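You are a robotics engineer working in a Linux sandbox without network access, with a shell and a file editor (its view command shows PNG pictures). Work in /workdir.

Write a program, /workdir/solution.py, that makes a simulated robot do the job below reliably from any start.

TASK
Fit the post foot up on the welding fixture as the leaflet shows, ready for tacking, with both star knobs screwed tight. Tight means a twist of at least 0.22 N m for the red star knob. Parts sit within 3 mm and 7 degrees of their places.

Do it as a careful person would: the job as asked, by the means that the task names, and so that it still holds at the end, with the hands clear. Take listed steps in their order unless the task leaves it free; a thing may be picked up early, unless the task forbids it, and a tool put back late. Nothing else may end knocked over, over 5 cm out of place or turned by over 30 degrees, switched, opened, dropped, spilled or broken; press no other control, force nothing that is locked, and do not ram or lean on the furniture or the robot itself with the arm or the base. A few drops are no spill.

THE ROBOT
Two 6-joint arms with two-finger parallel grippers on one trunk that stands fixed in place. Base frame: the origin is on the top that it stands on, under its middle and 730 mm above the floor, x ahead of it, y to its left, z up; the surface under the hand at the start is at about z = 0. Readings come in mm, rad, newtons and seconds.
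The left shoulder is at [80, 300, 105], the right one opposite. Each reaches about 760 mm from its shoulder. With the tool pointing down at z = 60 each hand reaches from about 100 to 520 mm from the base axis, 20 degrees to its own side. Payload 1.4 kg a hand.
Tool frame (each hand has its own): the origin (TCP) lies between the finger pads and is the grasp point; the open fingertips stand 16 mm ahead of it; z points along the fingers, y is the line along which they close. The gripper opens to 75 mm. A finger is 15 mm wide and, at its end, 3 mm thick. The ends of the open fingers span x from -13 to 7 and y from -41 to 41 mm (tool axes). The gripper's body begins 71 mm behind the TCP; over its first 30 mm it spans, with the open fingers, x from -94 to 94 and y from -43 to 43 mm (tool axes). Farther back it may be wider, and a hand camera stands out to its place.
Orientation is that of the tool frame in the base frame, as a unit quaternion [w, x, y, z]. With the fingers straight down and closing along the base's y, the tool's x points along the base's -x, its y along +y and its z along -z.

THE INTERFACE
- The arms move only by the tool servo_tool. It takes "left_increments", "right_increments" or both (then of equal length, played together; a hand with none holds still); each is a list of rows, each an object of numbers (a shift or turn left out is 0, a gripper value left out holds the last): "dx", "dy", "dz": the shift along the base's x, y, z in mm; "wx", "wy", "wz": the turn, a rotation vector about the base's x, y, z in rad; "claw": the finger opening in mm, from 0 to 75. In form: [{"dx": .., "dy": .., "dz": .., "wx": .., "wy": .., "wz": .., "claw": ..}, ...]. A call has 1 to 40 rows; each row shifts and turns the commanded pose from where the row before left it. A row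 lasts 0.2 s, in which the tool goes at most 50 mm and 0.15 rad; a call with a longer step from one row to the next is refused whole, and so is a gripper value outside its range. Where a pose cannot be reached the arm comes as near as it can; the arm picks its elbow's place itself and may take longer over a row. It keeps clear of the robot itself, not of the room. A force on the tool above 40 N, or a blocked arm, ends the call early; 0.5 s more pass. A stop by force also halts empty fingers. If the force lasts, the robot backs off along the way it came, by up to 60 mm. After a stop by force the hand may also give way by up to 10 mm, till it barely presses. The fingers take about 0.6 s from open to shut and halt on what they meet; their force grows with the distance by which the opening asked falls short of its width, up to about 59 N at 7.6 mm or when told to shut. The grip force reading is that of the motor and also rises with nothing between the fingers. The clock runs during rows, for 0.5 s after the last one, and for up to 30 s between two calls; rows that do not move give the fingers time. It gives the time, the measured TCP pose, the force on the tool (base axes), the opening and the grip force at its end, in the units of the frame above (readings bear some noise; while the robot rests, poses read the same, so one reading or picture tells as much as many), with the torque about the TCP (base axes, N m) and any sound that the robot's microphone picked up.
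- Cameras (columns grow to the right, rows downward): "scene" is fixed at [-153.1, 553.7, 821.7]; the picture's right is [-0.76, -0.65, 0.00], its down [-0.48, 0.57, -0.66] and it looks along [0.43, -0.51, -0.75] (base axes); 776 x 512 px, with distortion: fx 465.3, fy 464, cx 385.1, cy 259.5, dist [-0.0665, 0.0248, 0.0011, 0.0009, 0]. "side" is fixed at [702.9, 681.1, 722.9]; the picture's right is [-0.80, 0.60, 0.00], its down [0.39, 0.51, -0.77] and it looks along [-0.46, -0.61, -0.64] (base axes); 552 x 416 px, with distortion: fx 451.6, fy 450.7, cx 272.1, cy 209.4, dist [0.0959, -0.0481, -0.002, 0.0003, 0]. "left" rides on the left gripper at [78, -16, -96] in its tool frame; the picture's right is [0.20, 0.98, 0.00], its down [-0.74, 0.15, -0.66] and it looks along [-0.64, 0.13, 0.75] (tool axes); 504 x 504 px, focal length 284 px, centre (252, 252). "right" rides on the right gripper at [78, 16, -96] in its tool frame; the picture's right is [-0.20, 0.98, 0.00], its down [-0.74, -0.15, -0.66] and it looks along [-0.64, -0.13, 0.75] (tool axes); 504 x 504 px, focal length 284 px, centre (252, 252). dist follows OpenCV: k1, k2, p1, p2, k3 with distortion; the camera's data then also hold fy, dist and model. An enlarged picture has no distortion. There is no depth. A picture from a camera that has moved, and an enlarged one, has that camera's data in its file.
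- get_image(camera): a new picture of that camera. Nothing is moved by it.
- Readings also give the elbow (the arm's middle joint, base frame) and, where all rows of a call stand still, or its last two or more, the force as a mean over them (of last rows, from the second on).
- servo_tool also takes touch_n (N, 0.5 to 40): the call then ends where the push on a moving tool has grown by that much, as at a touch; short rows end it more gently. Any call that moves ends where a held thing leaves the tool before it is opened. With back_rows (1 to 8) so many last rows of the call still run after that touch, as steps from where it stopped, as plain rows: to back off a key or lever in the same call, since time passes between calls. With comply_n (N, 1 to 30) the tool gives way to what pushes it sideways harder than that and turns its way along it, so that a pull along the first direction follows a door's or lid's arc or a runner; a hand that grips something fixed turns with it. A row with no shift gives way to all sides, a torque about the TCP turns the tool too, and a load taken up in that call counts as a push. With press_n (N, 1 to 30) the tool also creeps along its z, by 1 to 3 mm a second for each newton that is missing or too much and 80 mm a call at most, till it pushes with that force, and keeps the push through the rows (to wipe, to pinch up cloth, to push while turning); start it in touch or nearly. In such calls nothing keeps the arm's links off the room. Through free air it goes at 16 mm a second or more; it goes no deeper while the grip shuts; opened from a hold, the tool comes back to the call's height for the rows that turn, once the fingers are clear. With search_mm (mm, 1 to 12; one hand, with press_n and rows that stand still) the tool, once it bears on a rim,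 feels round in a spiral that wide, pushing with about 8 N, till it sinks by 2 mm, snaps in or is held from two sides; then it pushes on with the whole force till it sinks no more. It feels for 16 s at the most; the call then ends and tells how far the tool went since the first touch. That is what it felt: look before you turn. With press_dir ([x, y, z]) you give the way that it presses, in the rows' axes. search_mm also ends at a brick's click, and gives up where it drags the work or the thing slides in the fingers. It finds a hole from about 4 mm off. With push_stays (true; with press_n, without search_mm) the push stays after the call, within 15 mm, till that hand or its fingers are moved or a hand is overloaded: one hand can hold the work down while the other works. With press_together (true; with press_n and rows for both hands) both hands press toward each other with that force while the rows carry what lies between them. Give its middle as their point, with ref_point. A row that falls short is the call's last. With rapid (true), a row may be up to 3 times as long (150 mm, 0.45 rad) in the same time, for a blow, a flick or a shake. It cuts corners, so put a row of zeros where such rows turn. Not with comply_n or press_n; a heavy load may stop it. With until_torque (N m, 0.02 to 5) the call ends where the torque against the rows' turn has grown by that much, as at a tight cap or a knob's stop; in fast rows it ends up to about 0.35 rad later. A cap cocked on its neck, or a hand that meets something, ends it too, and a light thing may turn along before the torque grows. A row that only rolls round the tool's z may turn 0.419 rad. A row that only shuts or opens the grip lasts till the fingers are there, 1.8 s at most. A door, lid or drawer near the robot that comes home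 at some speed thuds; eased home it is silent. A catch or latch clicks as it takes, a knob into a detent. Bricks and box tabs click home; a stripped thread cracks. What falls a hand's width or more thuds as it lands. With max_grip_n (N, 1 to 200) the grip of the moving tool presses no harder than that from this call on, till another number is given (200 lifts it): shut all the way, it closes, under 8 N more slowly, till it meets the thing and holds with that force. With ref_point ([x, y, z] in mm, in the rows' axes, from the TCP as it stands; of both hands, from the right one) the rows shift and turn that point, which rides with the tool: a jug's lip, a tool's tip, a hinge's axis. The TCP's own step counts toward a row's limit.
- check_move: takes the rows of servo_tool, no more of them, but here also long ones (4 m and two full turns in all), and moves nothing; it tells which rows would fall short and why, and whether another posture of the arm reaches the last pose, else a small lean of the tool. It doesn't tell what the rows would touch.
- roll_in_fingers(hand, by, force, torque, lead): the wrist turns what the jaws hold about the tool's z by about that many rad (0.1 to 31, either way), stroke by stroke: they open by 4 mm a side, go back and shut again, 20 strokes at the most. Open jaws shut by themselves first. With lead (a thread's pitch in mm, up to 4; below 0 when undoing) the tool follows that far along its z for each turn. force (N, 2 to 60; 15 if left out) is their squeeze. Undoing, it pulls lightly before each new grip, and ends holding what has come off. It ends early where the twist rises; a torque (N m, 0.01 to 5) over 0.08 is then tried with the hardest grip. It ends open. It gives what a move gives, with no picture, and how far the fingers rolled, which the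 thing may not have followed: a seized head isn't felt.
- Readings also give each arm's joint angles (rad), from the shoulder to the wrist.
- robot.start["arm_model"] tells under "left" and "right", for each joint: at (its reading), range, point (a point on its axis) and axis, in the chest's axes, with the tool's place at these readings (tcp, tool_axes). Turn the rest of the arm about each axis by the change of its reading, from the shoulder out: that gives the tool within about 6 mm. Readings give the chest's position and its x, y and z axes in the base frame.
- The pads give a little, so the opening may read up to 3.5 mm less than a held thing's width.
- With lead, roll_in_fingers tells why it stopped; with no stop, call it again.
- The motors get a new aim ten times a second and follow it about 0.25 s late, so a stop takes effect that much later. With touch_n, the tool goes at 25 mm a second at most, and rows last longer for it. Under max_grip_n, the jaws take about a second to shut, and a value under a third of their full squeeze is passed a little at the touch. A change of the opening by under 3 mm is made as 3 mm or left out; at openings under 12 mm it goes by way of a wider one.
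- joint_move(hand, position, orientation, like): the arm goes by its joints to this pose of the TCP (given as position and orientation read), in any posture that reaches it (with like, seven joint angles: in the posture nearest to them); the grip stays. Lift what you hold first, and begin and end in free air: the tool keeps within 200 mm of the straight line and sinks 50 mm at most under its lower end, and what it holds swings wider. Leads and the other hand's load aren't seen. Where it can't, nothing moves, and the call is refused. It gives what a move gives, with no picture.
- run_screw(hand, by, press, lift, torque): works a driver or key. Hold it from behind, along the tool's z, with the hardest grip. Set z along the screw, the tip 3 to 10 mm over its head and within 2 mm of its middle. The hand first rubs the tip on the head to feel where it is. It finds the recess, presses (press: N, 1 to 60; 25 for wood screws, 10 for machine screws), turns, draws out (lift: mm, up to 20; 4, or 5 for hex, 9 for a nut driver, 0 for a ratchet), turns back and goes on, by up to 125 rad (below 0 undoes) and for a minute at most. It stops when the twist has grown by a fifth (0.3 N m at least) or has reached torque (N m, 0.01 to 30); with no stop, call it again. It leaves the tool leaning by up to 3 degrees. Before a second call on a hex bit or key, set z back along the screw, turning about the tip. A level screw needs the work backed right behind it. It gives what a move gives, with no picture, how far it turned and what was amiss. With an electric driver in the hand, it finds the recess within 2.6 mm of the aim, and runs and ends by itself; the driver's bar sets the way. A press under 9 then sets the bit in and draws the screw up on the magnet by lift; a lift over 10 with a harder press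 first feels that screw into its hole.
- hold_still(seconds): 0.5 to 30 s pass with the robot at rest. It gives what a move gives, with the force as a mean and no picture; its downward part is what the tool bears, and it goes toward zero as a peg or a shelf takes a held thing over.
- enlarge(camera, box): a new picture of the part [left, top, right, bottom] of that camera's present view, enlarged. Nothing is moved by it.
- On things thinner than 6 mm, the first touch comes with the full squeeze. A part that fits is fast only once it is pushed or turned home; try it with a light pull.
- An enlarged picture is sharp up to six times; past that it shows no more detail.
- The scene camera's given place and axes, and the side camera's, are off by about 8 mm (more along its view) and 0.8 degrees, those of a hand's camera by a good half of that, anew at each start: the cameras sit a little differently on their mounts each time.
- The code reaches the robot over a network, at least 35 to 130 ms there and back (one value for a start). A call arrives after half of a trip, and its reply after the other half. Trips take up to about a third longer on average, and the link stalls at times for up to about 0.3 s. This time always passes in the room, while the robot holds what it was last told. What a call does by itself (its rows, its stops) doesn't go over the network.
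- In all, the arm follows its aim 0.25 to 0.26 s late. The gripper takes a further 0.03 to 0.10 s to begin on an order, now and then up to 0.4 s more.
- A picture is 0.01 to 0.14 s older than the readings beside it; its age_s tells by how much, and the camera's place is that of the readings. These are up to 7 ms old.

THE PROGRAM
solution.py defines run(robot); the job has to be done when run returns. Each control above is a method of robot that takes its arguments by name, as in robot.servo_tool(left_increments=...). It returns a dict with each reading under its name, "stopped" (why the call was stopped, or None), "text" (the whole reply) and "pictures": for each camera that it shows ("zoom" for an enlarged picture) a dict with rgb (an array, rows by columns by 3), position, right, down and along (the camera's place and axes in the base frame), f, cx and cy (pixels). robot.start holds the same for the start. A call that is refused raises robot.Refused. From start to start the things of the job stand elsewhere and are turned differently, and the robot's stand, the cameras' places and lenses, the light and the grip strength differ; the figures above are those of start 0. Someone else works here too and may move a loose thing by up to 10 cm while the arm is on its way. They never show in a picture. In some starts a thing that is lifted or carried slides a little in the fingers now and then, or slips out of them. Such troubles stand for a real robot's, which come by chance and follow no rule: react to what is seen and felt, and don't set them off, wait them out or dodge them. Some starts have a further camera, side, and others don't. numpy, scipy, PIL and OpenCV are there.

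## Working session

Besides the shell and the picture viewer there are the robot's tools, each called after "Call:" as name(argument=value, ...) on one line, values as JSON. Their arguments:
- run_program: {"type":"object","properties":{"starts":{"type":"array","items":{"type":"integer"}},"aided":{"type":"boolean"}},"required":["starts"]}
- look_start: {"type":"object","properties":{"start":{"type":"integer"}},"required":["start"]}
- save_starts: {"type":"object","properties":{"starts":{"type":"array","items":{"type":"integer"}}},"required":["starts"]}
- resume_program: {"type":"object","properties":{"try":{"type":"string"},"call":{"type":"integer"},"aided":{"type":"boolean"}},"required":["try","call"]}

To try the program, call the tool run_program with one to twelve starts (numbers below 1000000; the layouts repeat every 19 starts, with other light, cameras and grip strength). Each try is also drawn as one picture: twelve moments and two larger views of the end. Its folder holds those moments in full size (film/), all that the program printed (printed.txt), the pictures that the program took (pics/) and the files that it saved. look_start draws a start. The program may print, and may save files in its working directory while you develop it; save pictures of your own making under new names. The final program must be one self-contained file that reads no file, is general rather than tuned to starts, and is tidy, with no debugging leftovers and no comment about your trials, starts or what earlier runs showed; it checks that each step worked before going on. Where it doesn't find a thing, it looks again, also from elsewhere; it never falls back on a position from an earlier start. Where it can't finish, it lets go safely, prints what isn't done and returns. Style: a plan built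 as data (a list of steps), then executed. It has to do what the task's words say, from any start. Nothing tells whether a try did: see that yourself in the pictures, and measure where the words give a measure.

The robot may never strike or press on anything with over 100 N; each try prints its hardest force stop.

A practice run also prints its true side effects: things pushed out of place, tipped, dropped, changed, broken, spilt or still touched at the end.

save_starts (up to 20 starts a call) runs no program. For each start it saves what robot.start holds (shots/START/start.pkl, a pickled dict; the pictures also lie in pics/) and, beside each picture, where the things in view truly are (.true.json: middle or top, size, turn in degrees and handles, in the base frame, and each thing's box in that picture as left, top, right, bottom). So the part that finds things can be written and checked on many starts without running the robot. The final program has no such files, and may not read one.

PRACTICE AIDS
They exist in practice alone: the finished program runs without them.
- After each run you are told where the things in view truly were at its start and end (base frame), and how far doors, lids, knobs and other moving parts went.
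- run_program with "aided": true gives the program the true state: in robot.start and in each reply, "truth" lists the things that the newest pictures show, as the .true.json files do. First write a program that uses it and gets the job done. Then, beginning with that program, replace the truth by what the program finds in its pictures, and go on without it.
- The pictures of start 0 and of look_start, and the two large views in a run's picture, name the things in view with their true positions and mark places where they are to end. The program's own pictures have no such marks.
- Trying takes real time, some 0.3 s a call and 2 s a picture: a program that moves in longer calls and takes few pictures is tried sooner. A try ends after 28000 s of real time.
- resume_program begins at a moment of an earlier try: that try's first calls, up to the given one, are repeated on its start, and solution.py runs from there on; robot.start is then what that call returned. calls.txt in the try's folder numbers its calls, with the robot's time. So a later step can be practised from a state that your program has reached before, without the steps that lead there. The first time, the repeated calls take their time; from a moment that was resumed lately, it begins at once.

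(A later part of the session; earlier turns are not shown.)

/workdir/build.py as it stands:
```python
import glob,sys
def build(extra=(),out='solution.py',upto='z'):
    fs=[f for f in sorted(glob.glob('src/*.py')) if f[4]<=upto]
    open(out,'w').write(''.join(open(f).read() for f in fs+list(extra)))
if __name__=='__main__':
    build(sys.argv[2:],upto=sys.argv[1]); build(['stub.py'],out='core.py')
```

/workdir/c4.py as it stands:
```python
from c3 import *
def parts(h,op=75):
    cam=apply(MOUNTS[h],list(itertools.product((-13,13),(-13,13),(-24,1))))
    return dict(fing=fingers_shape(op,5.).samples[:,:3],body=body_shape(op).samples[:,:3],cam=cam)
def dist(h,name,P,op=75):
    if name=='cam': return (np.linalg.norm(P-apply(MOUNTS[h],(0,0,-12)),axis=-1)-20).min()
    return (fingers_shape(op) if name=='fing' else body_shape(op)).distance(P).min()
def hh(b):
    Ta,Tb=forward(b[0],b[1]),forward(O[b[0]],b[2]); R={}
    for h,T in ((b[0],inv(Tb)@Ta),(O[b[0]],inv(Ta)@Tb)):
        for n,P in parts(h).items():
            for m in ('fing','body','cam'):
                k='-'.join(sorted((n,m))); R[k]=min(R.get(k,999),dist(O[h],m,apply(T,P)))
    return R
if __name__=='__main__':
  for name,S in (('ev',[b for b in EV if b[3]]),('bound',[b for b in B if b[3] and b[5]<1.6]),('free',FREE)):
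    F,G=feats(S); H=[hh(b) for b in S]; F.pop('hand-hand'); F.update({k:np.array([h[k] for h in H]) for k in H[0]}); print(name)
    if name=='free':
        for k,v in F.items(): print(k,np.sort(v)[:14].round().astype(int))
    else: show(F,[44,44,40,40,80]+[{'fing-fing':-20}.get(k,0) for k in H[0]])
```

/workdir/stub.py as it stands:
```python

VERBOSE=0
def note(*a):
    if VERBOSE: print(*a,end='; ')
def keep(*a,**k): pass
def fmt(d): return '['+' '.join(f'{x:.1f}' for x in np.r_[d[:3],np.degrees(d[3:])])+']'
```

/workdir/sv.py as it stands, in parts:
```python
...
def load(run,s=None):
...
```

```bash
cd /workdir && cat dev.py devlog.py opt.py mk.sh r2.py lg.py nb.py; ls
```

```text
import time,os,traceback
SKIP=()
KINDS={k.name:k for k in (BAR,POST,PIN,SOLE,STRAP,KNOB,GUSSET,CHEEK,WEB,CROWN,PIPE)}
def restore014(world,arms,s):
    run=f'/workdir/runs/014_start{s}'; D=pickle.load(open(run+'/survey.pkl','rb'))
    for a,e in zip(arms,D['errors']): a.set_errors(e)
    world.set_fixture(D['F'])
    for n,T in pickle.load(open(run+'/found.pkl','rb')):
        t=world.add(LEAFLET,T,name=n) if n=='leaflet' else world.add(KINDS[n].shape,T,KINDS[n])
        if t.kind in (CHEEK,WEB,GUSSET): t.depth=12.
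    world.unseen=60
    for a in arms: a.watch(apply(world.fixture,(0,0,40)))
def snapshot(world,arms):
    return dict(F=world.fixture,unseen=world.unseen,arms=[(a.errors,a.command,a.rest) for a in arms],
      things=[(t.name,t.T,t.depth,t.step and PLAN.index(t.step)) for t in world.things if t.kind or t.name=='leaflet'])
def restore(world,arms,S):
    world.set_fixture(S['F']); world.unseen=S['unseen']
    for a,(e,c,r) in zip(arms,S['arms']): a.set_errors(e); a.command=c; a.rest=r
    for n,T,d,s in S['things']:
        t=world.add(LEAFLET,T,name=n) if n=='leaflet' else world.add(KINDS[n].shape,T,KINDS[n])
        t.depth=d; t.step=None if s is None else PLAN[s]
def save_views(V,name):
    pickle.dump([dict(png=cv2.imencode('.png',v.rgb)[1],f=v.f,c=v.centre,T=v.T,hand=v.arm.hand,q=v.q,oq=v.other_q,op=v.opening,oop=v.other_opening) for v in V],open(name,'wb'))
class Keeper(list):
    def clear(s):
        if s: save_views(s,'views.pkl'); note('\nviews',len(s))
        del s[:]
def run(robot):
    robot=Logger(robot); world=World(); arms=[Arm(robot,h,world) for h in SIDE]; arms[0].other,arms[1].other=arms[1],arms[0]
    survey=Survey(arms,world); fitter=Fitter(arms,world,survey); CK={}; base=0; first=0
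    try:
        if RESUME and RESUME[0].startswith('014'): restore014(world,arms,int(RESUME[0].split('start')[1])); base=RESUME[1]
        elif RESUME:
            base,S=pickle.load(open(f'/workdir/runs/{RESUME[0]}/ckpt.pkl','rb'))[RESUME[1]]; first=RESUME[1]; restore(world,arms,S)
        else:
            survey.views=Keeper()
            try: survey.explore()
            finally: survey.views.clear()
            note('\nsurvey',len(survey.views),round(time.process_time()))
        for i,step in list(enumerate(PLAN))[first:UPTO]:
            if i in SKIP: continue
            CK[i]=(base+len(robot.log)-1,snapshot(world,arms)); pickle.dump(CK,open('ckpt.pkl','wb'))
            note(f'\n@{i} call {CK[i][0]} t {robot.clock:.0f} cpu {time.process_time():.0f}')
            try: fitter.carry_out(step); robot.save()
            except Exception as t:
                note('\nFAILED',i,t if isinstance(t,Trouble) else traceback.format_exc()[-700:]); print('FAILED',i,t); robot.save()
                try: fitter.free_hands()
                except Trouble as t: print('free',t); break
                if i in (4,5,6,13,14): break
        CK[UPTO]=(base+len(robot.log)-1,snapshot(world,arms)); pickle.dump(CK,open('ckpt.pkl','wb'))
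        note(f'\n@{UPTO} call {CK[UPTO][0]} t {robot.clock:.0f}')
        for arm in arms: arm.stand_by()
    except Trouble as t: print('TROUBLE',t)
    except Exception: print(traceback.format_exc()[-900:])
    finally: robot.save()

import pickle
NOTES=open('notes.txt','w'); KEPT=[]
def note(*a): print(*a,end='; ',file=NOTES,flush=True)
def fmt(d): return '['+' '.join(f'{x:.1f}' for x in np.r_[d[:3],np.degrees(d[3:])])+']'
def keep(views,items,**more):
    for v in views:
        im=(255*(v.rgb/255.)**.7).astype(np.uint8)
        for shape,T in items:
            o=Outline(v,[(shape,SAME)],T,5000)
            if len(o.points):
                uv,n,l=o.project(T); off,w=v.peaks(uv,n,2); hit=(w*np.exp(-.5*(off/1.2)**2)).max(1)
                for p,h in zip(uv,hit): cv2.circle(im,tuple(int(x) for x in np.round(p*16)),12,(0,255,0) if h>.4 else (255,0,255),-1,cv2.LINE_AA,4)
        cv2.imwrite(f'fit{len(KEPT):03d}.jpg',im[:,:,::-1]); note(f'#{len(KEPT)}')
        KEPT.append(dict(more,steps=[t.step and PLAN.index(t.step) for t in v.arm.world.things],F=v.arm.world.fixture,raw=cv2.imwrite(f'raw{len(KEPT):03d}.png',v.rgb),f=v.f,c=v.centre,T=v.T,hand=v.arm.hand,q=v.q,oq=v.other_q,op=v.opening,oop=v.other_opening,
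             things=[(t.name,t.T,t.holder and t.holder.hand) for t in v.arm.world.things],item=[(next((t.name for t in v.arm.world.things if t.shape is s),None),T) for s,T in items],errors=(v.arm.errors,v.arm.other.errors)))
class Logger:
    def __init__(s,robot):
        s.clock=0; s._r=robot; s.start=robot.start; s.Refused=robot.Refused; s.log=[('start',{},{k:v for k,v in robot.start.items() if k!='pictures'})]
    def __getattr__(s,n):
        f=getattr(s._r,n)
        def g(**k):
            r=f(**k); s.log.append((n,k,{a:b for a,b in r.items() if a!='pictures'}))
            s.clock=r.get('clock',s.clock)
            if r.get('stopped'): note('STOP',r['stopped'])
            return r
        return g
    def save(s):
        pickle.dump(s.log,open('log.pkl','wb')); pickle.dump(KEPT,open('kept.pkl','wb'))
np.set_printoptions(linewidth=200,suppress=True)
RESUME=None; UPTO=19
#!/bin/bash
# mk.sh UPTO [try stepindex]
if [ -n "$2" ]; then echo "RESUME=('$2',$3); UPTO=$1" > opt.py; else echo "RESUME=None; UPTO=$1" > opt.py; fi
python3 build.py z devlog.py dev.py opt.py && python3 -c "
import solution,pickle
if solution.RESUME and not solution.RESUME[0].startswith('014'): print('call',pickle.load(open('runs/$2/ckpt.pkl','rb'))[${3:-0}][0])"; rm -f notes.txt
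from kv import *
def state(run,at=19,call=None):
    L=pickle.load(open(f'runs/{run}/log.pkl','rb')); C=pickle.load(open(f'runs/{run}/ckpt.pkl','rb')); n,S=C[at]
    w,arms=newworld(); w.set_fixture(S['F']); w.unseen=S['unseen']
    r=[r for _,k,r in L[:(call or n)+1] if 'left_position' in r][-1]
    for a,(e,c,rest) in zip(arms,S['arms']): a.set_errors(e); a.command=c; a.rest=rest; a.note(r)
    for nm,T,d,s in S['things']:
        t=w.add(LEAFLET,T,name=nm) if nm=='leaflet' else w.add(KINDS[nm].shape,T,KINDS[nm]); t.depth=d; t.step=None if s is None else PLAN[s]
    return w,arms,L
def why(a,q,opening,extra=None):
    w=a.world; relief=w.relief(); P,needed=hand_points(a.hand,round(opening))
    if extra is not None: P,needed=np.r_[P,extra],np.r_[needed,np.ones(len(extra),int)]
    pl=apply(a.tool(q),P); kept=relief.room(pl); rods=a.rods(q)
    links=np.concatenate([np.linspace(r.a,r.b,5)[1:] for r in rods[1:4]])
    bad=kept<needed
    print('  bad',bad.sum(),pl[bad][:3].round(),'near',[round(r.distance(pl[::5]).min()) for r in rods[:2]+a.other.rods(a.other.aim)],'links',relief.clears_link(links).astype(int))
if __name__=='__main__':
  for s,h,nm in ((1,0,'rest bar'),(3,0,'sole plate'),(5,1,'locating pin')):
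    w,arms,L=state(f'034_start{s}'); a=arms[h]
    t=min([t for t in w.things if t.name==nm],key=lambda t:norm(t.middle-a.tool()[:3,3])); t.holder=a; a.load=t; a.grasp=inv(t.T)@a.tool()
    print(s,a.tool()[:3,3].round(),a.tool()[:3,2].round(2),a.aim.round(2),a.opening,'other',a.other.aim.round(2))
    for up in (0,25,50,85,130,190):
        q=a.raised(a.aim,up); print(up,q.round(2),a.tool(q)[:3,3].round(),end=''); why(a,q,a.opening,apply(inv(a.grasp),t.shape.corners))
import pickle,sys,numpy as np
from core import *
np.set_printoptions(linewidth=200,suppress=True)
L=pickle.load(open(f'runs/{sys.argv[1]}/log.pkl','rb')); h=sys.argv[4]
for i in range(int(sys.argv[2]),int(sys.argv[3])):
    n,k,r=L[i]
    if h+'_position' not in r: print(i,n,k.get('camera')); continue
    rows=k.get(h+'_increments')
    if rows is None: print(i,'(other)'); continue
    R=from_quaternion(r[h+'_orientation'])
    tr=''
    if len(sys.argv)>5: tr=[(t['centre'],t.get('tilt')) for t in r.get('truth',[]) if sys.argv[5] in t['name']]
    print(i,len(rows),np.round([sum(x.get(a,0) for x in rows) for a in('dx','dy','dz')]),[x['claw'] for x in rows if 'claw' in x],r[h+'_position'],R[:,2].round(2),'F',r[h+'_contact_force'],'w',r[h+'_gripper_width'],r['stopped'] or '',[l for l in r['text'].split('\n') if 'sound' in l or 'heard' in l],tr)
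import re,sys
# brief notes: per move only dips count and odd values
for run in sys.argv[1:]:
    print('==',run); out=''
    for l in open(f'runs/{run}/notes.txt').read().split('\n')[1:]:
        if l.startswith('@'): out+='\n'+' '.join(l.split()[:1]+l.split()[4:5]).strip(';')+': '; continue
        if l.startswith(('TROUBLE','FAILED')): out+='!!'+l.split(';')[0][8:].replace('the ','')+' '+' '.join(re.findall(r'found [^;]*',l))+' | '; continue
        w=l.split(';')[0].split()
        if not w or w[0] not in('pick','seat','park','hand_over'): continue
        s=f'{w[0]} {w[-2][0]}{w[-1]}'
        for key in ('seen','load','other','sits'):
            v=re.findall(key+r' ([\d.]+)',l)
            if v: s+=f' {key[:2]}'+'/'.join(x[1:] for x in v)
        if 'dip' in l: s+=f' d{l.count("dip ")}'
        if 'STOP' in l and 'sweep' not in l: s+=' STOP'
        if 'sweep' in l: s+=' tw '+' '.join(re.findall(r'\d+:[-\d.]+',l)[-1:])
        out+=s+' | '
    print(out.strip())
an1.py
an2.py
build.py
c1.py
c2.py
c3.py
c4.py
c5.py
c6.py
c7.py
core.py
d1.py
d2.py
d3.py
d4.py
d5.py
dbg.py
dev.py
devlog.py
ed.py
f1.py
f2.py
f3.py
f4.py
f5.py
fc.py
fitk0.py
fs.py
k1.py
k2.py
k3.py
k4.py
kin.py
kin1.py
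kv.py
lay.py
lg.py
lib0.py
log0.py
m1.py
m2.py
m3.py
m4.py
m5.py
m6.py
m7.py
mk.sh
mo.py
mos.py
mv0.py
nb.py
nt.sh
o1.py
o2.py
o3.py
o4.py
o5.py
o6.py
opt.py
p1.py
p2.py
p3.py
pics
pnp0.py
poses1.py
r1.py
r2.py
runs
sh.py
shots
solution.py
src
src_0035
src_034
start0
stub.py
sv.py
t1.py
t2.py
t3.py
v
x1.py
x10.py
x11.py
x12.py
x2.py
x3.py
x4.py
x5.py
x6.py
x7.py
x8.py
x9.py
```

```bash
cd /workdir && python3 build.py z >/dev/null; grep -A6 '^@9' runs/034_start9/notes.txt | cut -c1-900 | head -20; python3 lg.py 034_start9 400 412 left | cut -c1-250; python3 lg.py 034_start9 400 412 right | cut -c1-250
```

```text
@9 call 392 t 1282 cpu 94; 
pick star knob right 1.5; seen 0.79 1145 [-0.7 1.7 0.0 -0.0 -0.0 -0.1]; #61; grip -1.8 [-0.6 1.9 -0.5 -0.1 -0.1 0.0]; 
seat star knob right 0.2; bear 0.82 2537; bear 0.76 2442; narrow/wide 0.76 0.76; load 0.76 1007 [-1.4 -0.0 -0.0 -0.4 -0.7 -0.2]; #62; #63; dip [0. 0.] [-3.   0.  -0.8] -0.8; pull 13.4; dip [0. 0.] [ 0.4 -0.8 -1.8] -1.8; STOP stopped in row 8 (right hand): the held thing left the tool; the commanded pose is now the measured one; SHORT []; pull 5.8; dip [0.   0.25] [ 2.3  0.6 13.9] 13.9; pull 12.2; dip [0.   0.25] [-7.4  1.4 13.5] 13.5; pull 10.5; dip [0.   0.25] [-1.   0.2 13.8] 13.8; pull 11.6; 
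TROUBLE the star knob is not in the right hand; patch 54 [307. -82.  68.] knob 0.57; found star knob [304. -85.  77.] 1.0; 
pick star knob right 1.5; seen 0.72 1043 [0.7 0.9 -0.0 0.0 -0.0 0.6]; #64; grip -2.1 [0.6 1.1 -0.3 -0.2 0.1 -0.1]; 
seat star knob right 0.2; bear 0.84 2646; bear 0.77 2594; narrow/wide 0.73 0.72; load 0.73 1021 [-0.9 -0.0 1.3 -0.2 -0.5 -0.2]; #65; #66; dip [0. 0.] [-0.1 -0.1 -1.2] -1.2; STOP stopped in row 8 (right hand): the held thing left the tool; the commanded pose is now the measured one; SHORT []; pull 6.4; dip [0.25 0.25] [ 4.5  0.5 12.5] 12.5; pull 13.6; dip [0.25 0.25] [-5.4 -0.1 12.5] 12.5; pull 11.8; dip [0.25 0.25] [-3.7  0.6 12.5] 12.5; pull 10.1; dip [0.25 0.25] [ 0.2  2.1 12.3] 12.3; pull 13.4; 
TROUBLE the star knob is not in the right hand; patch 34 [306. -84.  69.] knob 0.65; found star knob [306. -84.  77.] 1.0; 
400 (other)
401 enlarge right
402 enlarge left
403 (other)
404 (other)
405 (other)
406 (other)
407 (other)
408 (other)
409 (other)
410 (other)
411 (other)
400 6 [ -1.  -1. -19.] [] [300.1, -67.0, 100.7] [ 0.01  0.05 -1.  ] F [-0.5, 0.3, 0.9] w 29.2  [] 
401 enlarge right
402 enlarge left
403 6 [  0.   2. -16.] [] [298.3, -64.6, 93.1] [-0.    0.07 -1.  ] F [0.9, 0.0, 8.7] w 29.2  [] 
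404 8 [-1.  3. 13.] [] [300.7, -63.8, 92.4] [ 0.01  0.08 -1.  ] F [-1.3, -1.7, 0.1] w 29.2  [] 
405 10 [-3. -0.  5.] [] [295.5, -63.3, 94.9] [ 0.02  0.08 -1.  ] F [2.0, 1.2, 1.0] w 29.2  [] 
406 3 [ 3.  0. 18.] [] [297.1, -63.0, 107.3] [ 0.02  0.08 -1.  ] F [-0.4, -1.1, -0.3] w 29.2  [] 
407 7 [  3.  -3. -36.] [] [301.5, -65.4, 92.2] [ 0.01  0.07 -1.  ] F [1.7, -2.1, 8.0] w 29.2  [] 
408 8 [ 2.  2. 12.] [] [325.7, -69.6, 91.5] [ 0.09  0.06 -0.99] F [0.1, -0.3, -0.2] w 0.0 stopped in row 8 (right hand): the held thing left the tool; the commanded pose is now the measured one [] 
409 10 [-26.   5.  -1.] [] [321.0, -73.6, 91.5] [ 0.1   0.04 -0.99] F [5.6, -2.7, 2.1] w 0.0  [] 
410 3 [ 3.  0. 18.] [] [319.3, -74.1, 98.4] [ 0.09  0.04 -1.  ] F [3.3, -1.4, -3.5] w 0.0  [] 
411 7 [ -3.  -1. -36.] [] [302.9, -64.8, 108.3] [ 0.04  0.1  -0.99] F [0.6, -3.5, 19.4] w 0.0  [] 
```

```bash
cd /workdir && grep -A16 '^@11' runs/034_start4/notes.txt | cut -c1-600 | head -30
```

```text
@11 call 659 t 2039 cpu 110; 
pick gusset plate right 1.6; seen 0.74 298 [0.1 -2.4 -1.1 0.0 0.3 0.6]; #79; grip -1.0 [-0.1 0.7 1.0 0.1 -0.1 0.0]; 
seat gusset plate right 0.6; STOP stopped in row 5 (right hand): the held thing left the tool; the commanded pose is now the measured one; SHORT []; 
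TROUBLE the right arm was stopped: stopped in row 5 (right hand): the held thing left the tool; the commanded pose is now the measured one; patch 69 [ 336. -304.   27.] plate 0.26; patch 43 [ 404. -231.   11.] plate -0.66; patch 26 [ 272. -205.   27.] plate -0.15; patch 37 [ 435. -216.   13.] plate -0.14; patch 8 [ 386. -292.    9.] plate -0.12; patch 7 [ 194. -503.    9.] plate -0.15; closer rests gusset plate [ 336. -304.   27.] 0.37 0.18; closer tumbles gusset plate [ 336. -304.   27.] 0.36 -0.01; #80; #81; closer rests gusset plate [ 327. -328.   27.] 0.23 0.07; closer tumbles gusset plate
pick gusset plate right 11.8; seen 0.54 301 [1.3 0.5 -1.0 -0.6 0.8 3.0]; #88; grip -5.0 [0.2 0.8 1.2 -0.3 0.0 -0.1]; 
TROUBLE the right hand missed the gusset plate; patch 603 [ 422. -192.   18.] plate 0.21; patch 89 [ 334. -310.   27.] plate 0.28; patch 11 [ 335. -215.   27.] plate -0.16; patch 17 [ 294. -129.   12.] plate 0.32; patch 16 [301. -97.  12.] plate -0.0; patch 27 [ 587. -137.    9.] plate 0.2; patch 16 [250. -93.   9.] plate 0.26; patch 10 [314. -51.  33.] plate -0.26; patch 34 [478.  81.   9.] plate 0.25; patch 25 [204.  21.   9.] plate -0.13; patch 8 [ 633. -192.    9.] plate -0.19; patch 8 [ 224. -502.    9.] plate 0.11; patch 9 [207. 105.   9.] plate -0.33; closer rests gusset plate [ 294. -1
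pick gusset plate right 13.8; seen 0.73 359 [-1.8 -1.4 -0.3 -1.0 1.0 -1.5]; #93; grip -0.8 [-0.9 0.1 -0.0 -0.0 0.0 -0.2]; 
hand_over gusset plate right 12.1; narrow/wide 0.83 0.89; load 0.83 250 [-0.7 -0.3 0.2 0.2 -0.7 0.1]; #94; other 0.87 [0.6 -0.8 -0.8 -0.7 0.6 -0.2]; #95; other 0.38 [0.7 -2.5 -4.9 -0.6 2.4 -0.9]; #96; at [0.7 -0.3 -5.1 0.7 0.7 -0.1]; grip -5.0 [1.2 -5.0 -0.2 0.9 0.1 0.3]; 
TROUBLE the left hand missed the gusset plate; 
hand_over gusset plate right 12.4; narrow/wide 0.79 0.82; load 0.79 225 [-0.2 0.1 0.4 0.2 -0.1 -0.2]; #97; other 0.87 [-0.5 0.1 -0.9 -0.3 0.7 -0.3]; #98; other 0.72 [-1.0 -1.3 -0.6 0.2 0.2 -0.9]; #99; at [1.3 -1.4 -7.9 1.3 1.1 -0.1]; grip -5.0 [-0.0 -8.0 -1.3 1.7 -0.1 -0.1]; 
TROUBLE the left hand missed the gusset plate; 
TROUBLE there is no room to put the gusset plate down; 
hand_over gusset plate right 12.7; narrow/wide 0.77 0.78; load 0.77 218 [-0.1 0.0 0.3 0.0 -0.1 -0.1]; #100; other 0.86 [-1.6 0.1 -0.8 0.1 0.4 -0.1]; #101; other 0.86 [-2.2 -0.7 -0.6 -0.4 0.5 -0.3]; #102; at [0.1 -1.1 -9.1 1.4 0.9 0.1]; grip -5.0 [-0.6 -9.1 -0.1 1.6 0.1 -0.3]; 
TROUBLE the left hand missed the gusset plate; 
TROUBLE there is no room to put the gusset plate down; 
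hand_over gusset plate right 12.4; narrow/wide 0.86 0.87; load 0.86 243 [-0.1 -0.1 0.3 0.0 -0.1 0.1]; #103; other 0.9 [-0.8 -0.3 -0.9 -0.1 0.6 -0.1]; #104; other 0.7 [-0.9 -0.8 -0.6 0.0 0.5 -0.4]; #105; at [1.3 1.6 -4.0 0.4 0.5 0.4]; grip -5.0 [2.1 -4.0 0.6 0.6 0.4 0.0]; 
TROUBLE the left hand missed the gusset plate; 
```

```bash
cd /workdir && cat > g1.py <<'E'
import pickle,sys,numpy as np
from core import *
np.set_printoptions(linewidth=200,suppress=True,precision=3)
L=pickle.load(open(f'runs/{sys.argv[1]}/log.pkl','rb')); h=sys.argv[4]
for i in range(int(sys.argv[2]),int(sys.argv[3])):
    n,k,r=L[i]
    if h+'_position' not in r or h+'_increments' not in k: continue
    print(i,r['clock'],'q',np.array(r[h+'_joint angles']),r[h+'_position'],'M',r[h+'_moment'],'w',r[h+'_gripper_width'],r[h+'_finger_force'])
    if len(sys.argv)>5:
        for x in k[h+'_increments']: print('    ',list(x.values()))
        print(r['text'][:400])
E
python3 g1.py 034_start9 403 412 right; python3 g1.py 034_start9 408 409 right v;  python3 g1.py 034_start9 444 450 right; python3 g1.py 034_start9 448 449 right v; python3 g1.py 034_start8 374 380 right; python3 g1.py 034_start8 374 380 left
```

```text
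403 1308.8 q [0.618 0.182 0.    1.766 1.154 1.511 1.642] [298.3, -64.6, 93.1] M [-0.13, -0.01, 0.04] w 29.2 36.7
404 1311.0 q [0.644 0.295 0.    1.62  1.169 1.51  0.906] [300.7, -63.8, 92.4] M [0.02, -0.01, -0.04] w 29.2 36.3
405 1313.5 q [0.637 0.112 0.    1.843 1.117 1.517 1.904] [295.5, -63.3, 94.9] M [-0.01, 0.02, 0.01] w 29.2 36.6
406 1314.7 q [0.635 0.11  0.    1.796 1.168 1.518 1.92 ] [297.1, -63.0, 107.3] M [0.06, -0.02, 0.0] w 29.2 36.6
407 1316.6 q [0.613 0.182 0.    1.77  1.141 1.517 1.641] [301.5, -65.4, 92.2] M [-0.04, 0.07, 0.0] w 29.2 36.5
408 1319.9 q [0.62  0.305 0.    1.599 1.124 1.574 0.88 ] [325.7, -69.6, 91.5] M [-0.05, -0.04, 0.03] w 0.0 15.0
409 1322.6 q [0.606 0.127 0.    1.833 1.077 1.593 1.92 ] [321.0, -73.6, 91.5] M [0.03, -0.01, -0.01] w 0.0 15.2
410 1323.8 q [0.606 0.127 0.    1.803 1.119 1.588 1.93 ] [319.3, -74.1, 98.4] M [-0.05, 0.0, -0.02] w 0.0 15.1
411 1325.8 q [0.609 0.143 0.    1.756 1.152 1.51  1.642] [302.9, -64.8, 108.3] M [-0.21, 0.01, 0.03] w 0.0 14.9
408 1319.9 q [0.62  0.305 0.    1.599 1.124 1.574 0.88 ] [325.7, -69.6, 91.5] M [-0.05, -0.04, 0.03] w 0.0 15.0
     [2.6, 1.2, 13.6, 0.013, -0.022, 0.117]
     [-0.6, 0.5, -0.3, -0.0, -0.005, 0.1]
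     [-0.2, 0.2, -0.2, -0.001, -0.005, 0.1]
     [-0.1, 0.0, -0.2, -0.0, -0.005, 0.098]
     [0.1, 0.0, -0.3, -0.001, -0.005, 0.099]
     [0.0, -0.0, -0.2, -0.0, -0.005, 0.098]
     [0.1, -0.0, -0.3, -0.001, -0.005, 0.098]
     [0.1, -0.0, -0.2, -0.0, -0.005, 0.098]
clock: 1319.9
left_position: [287.6, 161.2, 322.9]
left_orientation: [0.279, 0.69, -0.522, 0.418]
left_contact_force: [-0.3, 0.1, -0.5]
left_moment: [0.03, 0.0, 0.01]
left_gripper_width: 74.8
left_finger_force: 0.2
left_joint angles: [-0.108, -0.415, 0.0, 1.864, 1.318, 0.562, 1.948]
left_elbow: [-25.9, 290.9, 347.0]
right_position: [325.7, -69.6, 91.5]
right_orientation: [0.043, 0.13, 0.99, 0.038]
444 1426.1 q [0.618 0.173 0.    1.733 1.194 1.538 1.641] [299.8, -69.2, 102.7] M [-0.02, 0.05, 0.01] w 28.9 36.6
447 1428.5 q [0.614 0.187 0.    1.752 1.159 1.525 1.642] [301.8, -66.3, 93.9] M [-0.06, 0.05, -0.01] w 28.9 36.6
448 1431.6 q [0.623 0.309 0.    1.581 1.141 1.58  0.88 ] [325.6, -69.4, 94.3] M [-0.01, 0.03, 0.04] w 0.0 9.6
449 1434.2 q [0.606 0.127 0.    1.817 1.087 1.587 1.899] [320.9, -72.4, 95.5] M [-0.01, -0.01, 0.0] w 0.0 9.8
448 1431.6 q [0.623 0.309 0.    1.581 1.141 1.58  0.88 ] [325.6, -69.4, 94.3] M [-0.01, 0.03, 0.04] w 0.0 9.6
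     [2.1, 2.1, 14.1, 0.016, -0.019, 0.12]
     [-0.5, 0.5, -0.3, -0.001, -0.005, 0.101]
     [-0.2, 0.2, -0.2, -0.001, -0.005, 0.099]
     [-0.1, 0.0, -0.3, -0.0, -0.005, 0.099]
     [0.1, -0.0, -0.2, -0.001, -0.005, 0.098]
     [0.1, -0.0, -0.2, -0.0, -0.005, 0.098]
     [0.0, -0.1, -0.3, -0.001, -0.005, 0.098]
     [0.1, 0.0, -0.2, -0.0, -0.004, 0.098]
clock: 1431.6
left_position: [286.9, 166.7, 322.0]
left_orientation: [0.278, 0.689, -0.517, 0.425]
left_contact_force: [0.3, 0.3, -0.2]
left_moment: [0.01, 0.01, -0.01]
left_gripper_width: 74.8
left_finger_force: 0.2
left_joint angles: [-0.141, -0.419, 0.0, 1.876, 1.332, 0.543, 1.913]
left_elbow: [-27.0, 288.0, 346.1]
right_position: [325.6, -69.4, 94.3]
right_orientation: [0.043, 0.129, 0.99, 0.0
374 1180.3 q [0.827 0.463 0.    1.36  1.319 1.58  1.911] [304.7, 24.9, 97.9] M [0.01, 0.03, 0.02] w 29.1 35.1
377 1182.7 q [0.827 0.452 0.    1.408 1.258 1.567 1.913] [304.6, 28.5, 90.2] M [-0.32, 0.3, 0.02] w 29.1 36.0
378 1185.3 q [0.829 0.648 0.    1.091 1.332 1.602 0.909] [322.5, 30.3, 91.2] M [-0.05, -0.02, -0.02] w 3.4 2.7
379 1188.1 q [0.806 0.452 0.    1.421 1.21  1.628 1.913] [325.3, 22.8, 86.2] M [-0.02, 0.0, -0.01] w 0.0 37.3
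```

```bash
cd /workdir && cat x12.py c7.py; cat kv.py | head -30; cat p1.py; grep -oh 'down [-0-9.]*' runs/034_*/notes.txt | awk '{print $2}' | sort -n | awk '{a[NR]=$1} END{print a[1],a[int(NR*.05)],a[int(NR*.5)],a[int(NR*.9)],a[NR-6],a[NR-5],a[NR-4],a[NR-3],a[NR-2],a[NR-1],a[NR],NR}'
```

```text
import pickle,time
def note(*a): pass
def rows_for(hand,qs,T):
    rows=[]
    for t in forward(hand,np.array(qs)):
        d=gap(T,t); d=np.r_[d[:3].round(1),d[3:].round(4)]; rows.append(dict(zip(ROW_KEYS,d.tolist()))); T=nudge(T,d)
    return rows
def run(robot):
    w=World(); arms=[Arm(robot,h,w) for h in SIDE]; arms[0].other,arms[1].other=arms[1],arms[0]
    for a in arms: a.travel(a.home,landing=True)
    rng=np.random.default_rng(int(abs(robot.start['left_position'][0]*1000+robot.start['right_position'][1]*77))); out=[]
    def rand(a,mode):
        while 1:
            q=rng.uniform(LOW+.1,HIGH-.1); q[0]=-SIDE[a.hand]*rng.uniform(-.6,2.0); T=forward(a.hand,q); p=T[:3,3]
            if not(25<p[2]<320 and T[2,2]<.1) : continue
            pts=chain(a.hand,q)[1]
            if pts[3,2]<70 or pts[4,2]<70: continue
            r=norm(p[:2]-shoulder(a.hand)[:2])
            if mode=='own' and r<110 and q[0]*SIDE[a.hand]>-1: return q
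            if mode=='mast' and norm(p[:2])<130: return q
            if mode=='foot' and norm(p[:2]-shoulder(a.other.hand)[:2])<170: return q
            if mode=='mid' and abs(p[1])<110 and 200<p[0]<400 and p[2]>100: return q
            if mode=='home':
                q=a.home+rng.uniform(-1,1,6)*[.9,.1,.1,.2,.9,1.8]
                if slack(q)>.05: return q
    for i in range(260):
        a=arms[i%2]; b=a.other; mode=['own','mast','foot','foot','mid','mid'][i//2%6]
        qb=rand(b,'mid' if mode=='mid' else 'home') if mode in('mid','foot') else b.aim
        qa=rand(a,mode); s=np.r_[np.zeros(6),np.linspace(0,1,35)[1:]**.6]; sb=np.r_[np.linspace(0,1,7)[1:],np.ones(34)]
        QA=a.aim+np.outer(s,qa-a.aim); QB=b.aim+np.outer(sb,qb-b.aim)
        try: r=robot.check_move(**{a.hand+'_increments':rows_for(a.hand,QA,a.command),b.hand+'_increments':rows_for(b.hand,QB,b.command)})
        except robot.Refused as e: r={'text':'REFUSED '+str(e)}
        out.append((mode,a.hand,QA,QB,r['text']))
    pickle.dump(out,open('checks.pkl','wb'))
from c4 import *
for s in (9,4,2):
    L=pickle.load(open(f'runs/034_start{s}/log.pkl','rb')); prev=None
    for i,(n,k,r) in enumerate(L):
        t=r.get('text','')
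        if 'out of reach' in t and 'body' in t:
            h='left' if 'left hand out' in t else 'right'; q=[joints(x,pose(r[x+'_position'],from_quaternion(r[x+'_orientation']))) for x in (h,O[h])]
            b=(h,*q,False,f'{s}:{i}',0); F,G=feats([b])
            print(b[4],len(k[h+'_increments']),re.search(r'row (\d+): [^;]*; ([^)]*)',t).groups(),q[0].round(2),r[h+'_position'],r[h+'_gripper_width'],detail(b),round(G['mast-hand'][0]),round(G['mast-link'][0]))
print()
S=[b for b in B if not b[3] and b[4]=='own' and b[5]<2]
for b in sorted(S,key=lambda b:detail(b)[3][0])[::2]: print(detail(b),round(b[5],1))
from dbg import *
KINDS={k.name:k for k in (BAR,POST,PIN,SOLE,STRAP,KNOB,GUSSET,CHEEK,WEB,CROWN,PIPE)}
class R0: start=pickle.load(open('shots/0/start.pkl','rb'))
def mkview(d,arms,key='jpg'):
    T=d['T']; v=View(dict(rgb=cv2.imdecode(d[key],1) if key in d else cv2.imread(d['file']),f=d['f'],cx=d['c'][0]+.5,cy=d['c'][1]+.5,position=T[:3,3],right=T[:3,0],down=T[:3,1],along=T[:3,2]))
    a=arms[d['hand']=='right']
    if 'errors' in d: a.set_errors(d['errors'][0]); a.other.set_errors(d['errors'][1])
    a.q,a.other.q,a.opening,a.other.opening=d['q'],d['oq'],d['op'],d['oop']
    v.arm=a; v.q=d['q']; v.hands=v.blockers=a.blockers()+a.other.blockers(6); v.d=d; return v
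def newworld():
    w=World(); arms=[Arm(R0,h,w) for h in SIDE]; arms[0].other,arms[1].other=arms[1],arms[0]; return w,arms
def kept(run,ids=None):
    K=pickle.load(open(f'runs/{run}/kept.pkl','rb')); w,arms=newworld()
    return [mkview(dict(K[i],file=f'runs/{run}/raw{i:03d}.png'),arms) for i in (range(len(K)) if ids is None else ids)]
from sv import *
import core,time
KINDS={k.name:k for k in (BAR,POST,PIN,SOLE,STRAP,KNOB,GUSSET,CHEEK,WEB,CROWN,PIPE)}
def setup(s):
    run=f'runs/014_start{s}'; D,V,w,arms=load(run); w.set_fixture(D['F'])
    for n,T in pickle.load(open(run+'/found.pkl','rb')):
        w.add(LEAFLET,T,name=n) if n=='leaflet' else w.add(KINDS[n].shape,T,KINDS[n])
    return w,arms
def tilt(T): return int(np.degrees(np.arccos(np.clip(-T[2,2],-1,1)))*np.sign(-T[2,0]+1e-9))
def play(w,arms,th,step):
    goal=w.fixture@step.place; out=''
    for k in range(8):
        m=next_move(arms,w,th,goal,step.depth,bool(step.twist))
        if not np.isfinite(m.cost): th.holder=None; th.T=goal; return out+' NONE'
        a=m.arm; out+=f' {m.action[:4]}{a.hand[0].upper()}{tilt(m.tool)}'+(f'({m.cost:.1f})' if k==0 else '')
        if m.action=='pick': th.holder=a; a.meant=m.grasp; a.width=m.width
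        elif m.action=='hand_over': th.holder=a.other; a.other.meant,a.other.width=m.more
        else:
            th.T=m.tool@inv(a.meant); th.holder=None
            if m.action=='seat': return out
    return out+' LOOP'
if __name__=='__main__':
    t=time.time(); print({k.name:len(grasps(k)[0]) for k in KINDS.values()},round(time.time()-t,1))
    for s in eval(sys.argv[1]):
        w,arms=setup(s); t=time.time(); res=[]
        for step in PLAN:
            c=[th for th in w.things if th.kind is step.kind and not th.step]
            th=max(c,key=lambda th:(th.middle[1] if step.place[1,3]>0 else -th.middle[1]))
            res.append(step.kind.name.replace(' plate','').split()[-1]+play(w,arms,th,step)); th.step=step
        print(s,round(time.time()-t),'|'.join(res))
-2.4 -1.5 0.4 1.6 2.4 4.4 4.6 5.2 7.3 7.7 7.7 87
```

```bash
cd /workdir && grep -E 'down (4\.4|4\.6|5\.2|7\.[37])' runs/034_*/notes.txt | sed -E 's/bear [^;]*; //g; s/#[0-9]+; //g' | cut -c1-700; cat c4.py; ls runs | grep 035
```

```text
runs/034_start3/notes.txt:seat rest bar right 0.4; narrow/wide 0.53 0.72; load 0.53 441 [-0.6 -0.8 3.5 -1.7 -1.0 -0.6]; dip [0. 0.] [-0.4 -3.4 -5.9] -5.9; down 7.7 [ 0.3 -0.8  0. ]; sits 0.2 227 [0.4 -0.3 2.8 1.5 2.5 2.7]; 
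runs/034_start3/notes.txt:seat heel post right 4.9; narrow/wide 0.64 0.64; load 0.64 437 [0.6 0.3 0.6 -0.4 0.2 0.4]; dip [0. 0.] [-0.2  0.9 -5.8] -5.8; down 7.7 [ 0.1 -0.7 -0.5]; sits 0.71 529 [-0.1 -0.5 0.2 -0.2 -0.1 0.0]; 
runs/034_start3/notes.txt:seat locating pin left 0.2; narrow/wide 0.72 0.72; load 0.72 356 [-0.0 0.0 -0.3 0.4 -0.1 -0.0]; dip [0. 0.] [-2.3 -0.2 -1.2] -1.3; dip [0. 0.] [-0.1  0.2 -1.3] -1.3; dip [ 0.25 -0.5 ] [ 1.6  0.3 -1.6] -1.6; dip [ 0.  -0.5] [-1.7  0.8 -2.2] -2.2; dip [ 0.  -0.5] [ 1.7 -4.4 -4. ] -3.9; dip [ 0.  -0.5] [-1.3  0.7 -5.6] -5.6; down 7.3 [-0.8  0.1  6.2]; sits 0.28 204 [-1.7 -0.5 -1.0 3.2 5.3 0.0]; 
runs/034_start4/notes.txt:seat sole plate right 0.4; narrow/wide 0.74 0.74; load 0.74 1734 [1.6 0.3 -1.5 -0.1 -0.4 0.6]; dip [0. 0.] [ -0.4  -0.8 -11.1] -11.1; down 4.4 [-1.2 -2.7 -4.4]; sits 0.77 1851 [0.3 0.5 -0.1 0.1 -0.1 0.3]; 
runs/034_start8/notes.txt:seat sole plate right 0.2; narrow/wide 0.83 0.83; load 0.83 1339 [0.1 -0.1 -0.1 -0.0 -0.3 0.1]; dip [0. 0.] [-2.4  0.3 -5. ] -5.0; down 5.2 [-0.7 -0.2 -3. ]; sits 0.79 1402 [-0.2 0.7 -0.5 0.6 -0.3 -0.6]; 
runs/034_start9/notes.txt:seat sole plate right 0.2; narrow/wide 0.79 0.78; load 0.79 1329 [1.0 0.1 -0.4 -0.1 -0.5 -0.2]; dip [0. 0.] [-3.2  1.   0.7] 0.7; dip [0. 0.] [-0.4 -1.2 -9.9] -9.9; down 4.6 [-0.5 -0.4 -1. ]; sits 0.84 1611 [-0.1 0.4 -0.5 0.4 -0.3 0.0]; 
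from c3 import *
def parts(h,op=75):
    cam=apply(MOUNTS[h],list(itertools.product((-13,13),(-13,13),(-24,1))))
    return dict(fing=fingers_shape(op,5.).samples[:,:3],body=body_shape(op).samples[:,:3],cam=cam)
def dist(h,name,P,op=75):
    if name=='cam': return (np.linalg.norm(P-apply(MOUNTS[h],(0,0,-12)),axis=-1)-20).min()
    return (fingers_shape(op) if name=='fing' else body_shape(op)).distance(P).min()
def hh(b):
    Ta,Tb=forward(b[0],b[1]),forward(O[b[0]],b[2]); R={}
    for h,T in ((b[0],inv(Tb)@Ta),(O[b[0]],inv(Ta)@Tb)):
        for n,P in parts(h).items():
            for m in ('fing','body','cam'):
                k='-'.join(sorted((n,m))); R[k]=min(R.get(k,999),dist(O[h],m,apply(T,P)))
    return R
if __name__=='__main__':
  for name,S in (('ev',[b for b in EV if b[3]]),('bound',[b for b in B if b[3] and b[5]<1.6]),('free',FREE)):
    F,G=feats(S); H=[hh(b) for b in S]; F.pop('hand-hand'); F.update({k:np.array([h[k] for h in H]) for k in H[0]}); print(name)
    if name=='free':
        for k,v in F.items(): print(k,np.sort(v)[:14].round().astype(int))
    else: show(F,[44,44,40,40,80]+[{'fing-fing':-20}.get(k,0) for k in H[0]])
035_start0
035_start1
```

```bash
cd /workdir && cat c3.py c2.py c1.py | cut -c1-260 | head -70; cat ed.py build.py
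```

```text
from c2 import *
EV=[]
for s in (2,11,15):
    L=pickle.load(open(f'runs/034_start{s}/log.pkl','rb')); c=0
    for i,(n,k,r) in enumerate(L):
        t=r.get('text','')
        if 'out of reach' in t:
            h='left' if 'left hand out' in t else 'right'; q=[joints(x,pose(r[x+'_position'],from_quaternion(r[x+'_orientation']))) for x in (h,O[h])]
            if not EV or np.abs(EV[-1][1]-q[0]).max()>.1: EV.append((h,*q,'other arm' in t,f'{s}:{i}',0))
def detail(b):
    (Ta,pa),(Tb,pb)=geo([b]); best=[]
    for h,T,sg,q in ((b[0],Ta[0],segs(Tb,pb),b[2]),(O[b[0]],Tb[0],segs(Ta,pa),b[1]))[:2 if b[3] else 0]+((b[0],Ta[0],segs(Ta,pa),b[1]),)*(not b[3]):
        P=hand_points(h,75)[0]
        for j in ('base','up','fore','wr')[:4 if b[3] else 2]:
            a,e=sg[j][0][0],sg[j][1][0]; d=Rod(a,e,0).distance(apply(T,P)); i=d.argmin(); p=apply(T,P[i]); u=unit(e-a); lat=rot(EZ*q[0])@EY
            best.append((round(d[i]),j,P[i].round(),np.round([(p-a)@u,(p-a)@lat,(p-a)@cross(lat,u)])))
    return min(best,key=lambda x:x[0])
if __name__=='__main__':
  F,G=feats(EV)
  for i,b in enumerate(EV): print(b[4],b[3],detail(b),round(F['hand-hand'][i]),round(G['mast-hand'][i]),round(G['mast-link'][i]))
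  F,G=feats(B)
  for i,b in enumerate(B):
    d=detail(b)
    if d[0]>52 and F['hand-hand'][i]>15 and G['mast-hand'][i]>10 and G['mast-link'][i]>60 and b[5]<1.5: print(b[3],d,round(F['hand-hand'][i]),round(b[5],1))
from c1 import *
def feats(S):
    (Ta,pa),(Tb,pb)=geo(S); A,Bb=segs(Ta,pa),segs(Tb,pb); F={}
    PA=np.array([apply(T,hand_points(s[0],75)[0]) for T,s in zip(Ta,S)]); PB=np.array([apply(T,hand_points(O[s[0]],75)[0]) for T,s in zip(Tb,S)])
    for j in ('base','up','fore','wr'):
        F['hand-'+j]=np.minimum(Rod(*Bb[j],0).distance(PA).min(1),Rod(*A[j],0).distance(PB).min(1))
    F['hand-hand']=np.array([np.linalg.norm(a[::2,None]-b[::2],axis=2).min() for a,b in zip(PA,PB)])
    F['link-link']=np.min([segd(*A[i],*Bb[j]) for i in('up','fore','wr') for j in ('base','up','fore','wr')],0)
    G={}
    for j in ('base','up'): G['own-'+j]=Rod(*A[j],0).distance(PA).min(1)
    G['obase']=Rod(*Bb['base'],0).distance(PA).min(1)
    m=mast_shape(); G['mast-hand']=m.distance(PA).min(1)
    G['mast-link']=np.min([m.distance(np.linspace(*A[j],12,axis=1)).min(1) for j in('up','fore','wr')],0)
    return F,G
def show(F,off):
    keys=list(F); X=np.array([F[k] for k in keys]).T; best=(X-off).argmin(1)
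    for n,k in enumerate(keys): print(k,np.sort(X[best==n,n]).round().astype(int))
if __name__=='__main__':
    F,_=feats([b for b in B if b[3]]); show(F,[44,44,40,40,0,80]); print()
    _,G=feats([b for b in B if not b[3]]); show(G,[44,44,44,0,40]); print('free')
    F,G=feats(FREE)
    for k,v in {**F,**G}.items(): print(k,np.sort(v)[:14].round().astype(int))
from core import *
import pickle,re
from scipy.optimize import least_squares
np.set_printoptions(linewidth=200,suppress=True)
D=pickle.load(open('runs/035_start0/checks.pkl','rb'))+pickle.load(open('runs/035_start1/checks.pkl','rb'))
O={'left':'right','right':'left'}
B=[];FREE=[]
for mode,h,QA,QB,t in D:
    m=re.search(r'row (\d+): ([^;]*); short by ([\d.]+) mm and ([\d.]+)',t)
    if not m: FREE+=[(h,QA[i],QB[i]) for i in (39,36,30,24)]; continue
    k=int(m.group(1))-1
    if k<7: continue
    T=forward(h,QA); s=np.r_[0,np.cumsum(np.linalg.norm(np.diff(T[:,:3,3],axis=0),axis=1))]; a=np.r_[0,np.cumsum([norm(gap(x,y)[3:]) for x,y in zip(T,T[1:])])]
    s=s+a*150; back=float(m.group(3))+150*float(m.group(4)); kk=np.interp(s[k]-back,s[5:],np.arange(5,40))
    q=np.array([np.interp(kk,np.arange(40),QA[:,j]) for j in range(6)])
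    B.append((h,q,QB[-1],'other' in m.group(2),mode,k-kk))
def segd(a,b,c,d):
    t=np.linspace(0,1,21)[:,None]; P=a[...,None,:]+t*(b-a)[...,None,:]; u=(d-c)[...,None,:]
    w=np.clip(dot(P-c[...,None,:],u)/(dot(u,u)+1e-9),0,1); return np.linalg.norm(P-c[...,None,:]-w[...,None]*u,axis=-1).min(-1)
def geo(S):
    out=[]
    for side in (0,1):
        R=[chain(s[0] if side==0 else O[s[0]],s[1+side]) for s in S]; out.append((np.array([r[0] for r in R]),np.array([r[1] for r in R])))
    return out
def sub(f,a,b):
    s=open(f).read(); assert s.count(a)>=1,(f,a); open(f,'w').write(s.replace(a,b,1))
import glob,sys
def build(extra=(),out='solution.py',upto='z'):
    fs=[f for f in sorted(glob.glob('src/*.py')) if f[4]<=upto]
    open(out,'w').write(''.join(open(f).read() for f in fs+list(extra)))
if __name__=='__main__':
    build(sys.argv[2:],upto=sys.argv[1]); build(['stub.py'],out='core.py')
```

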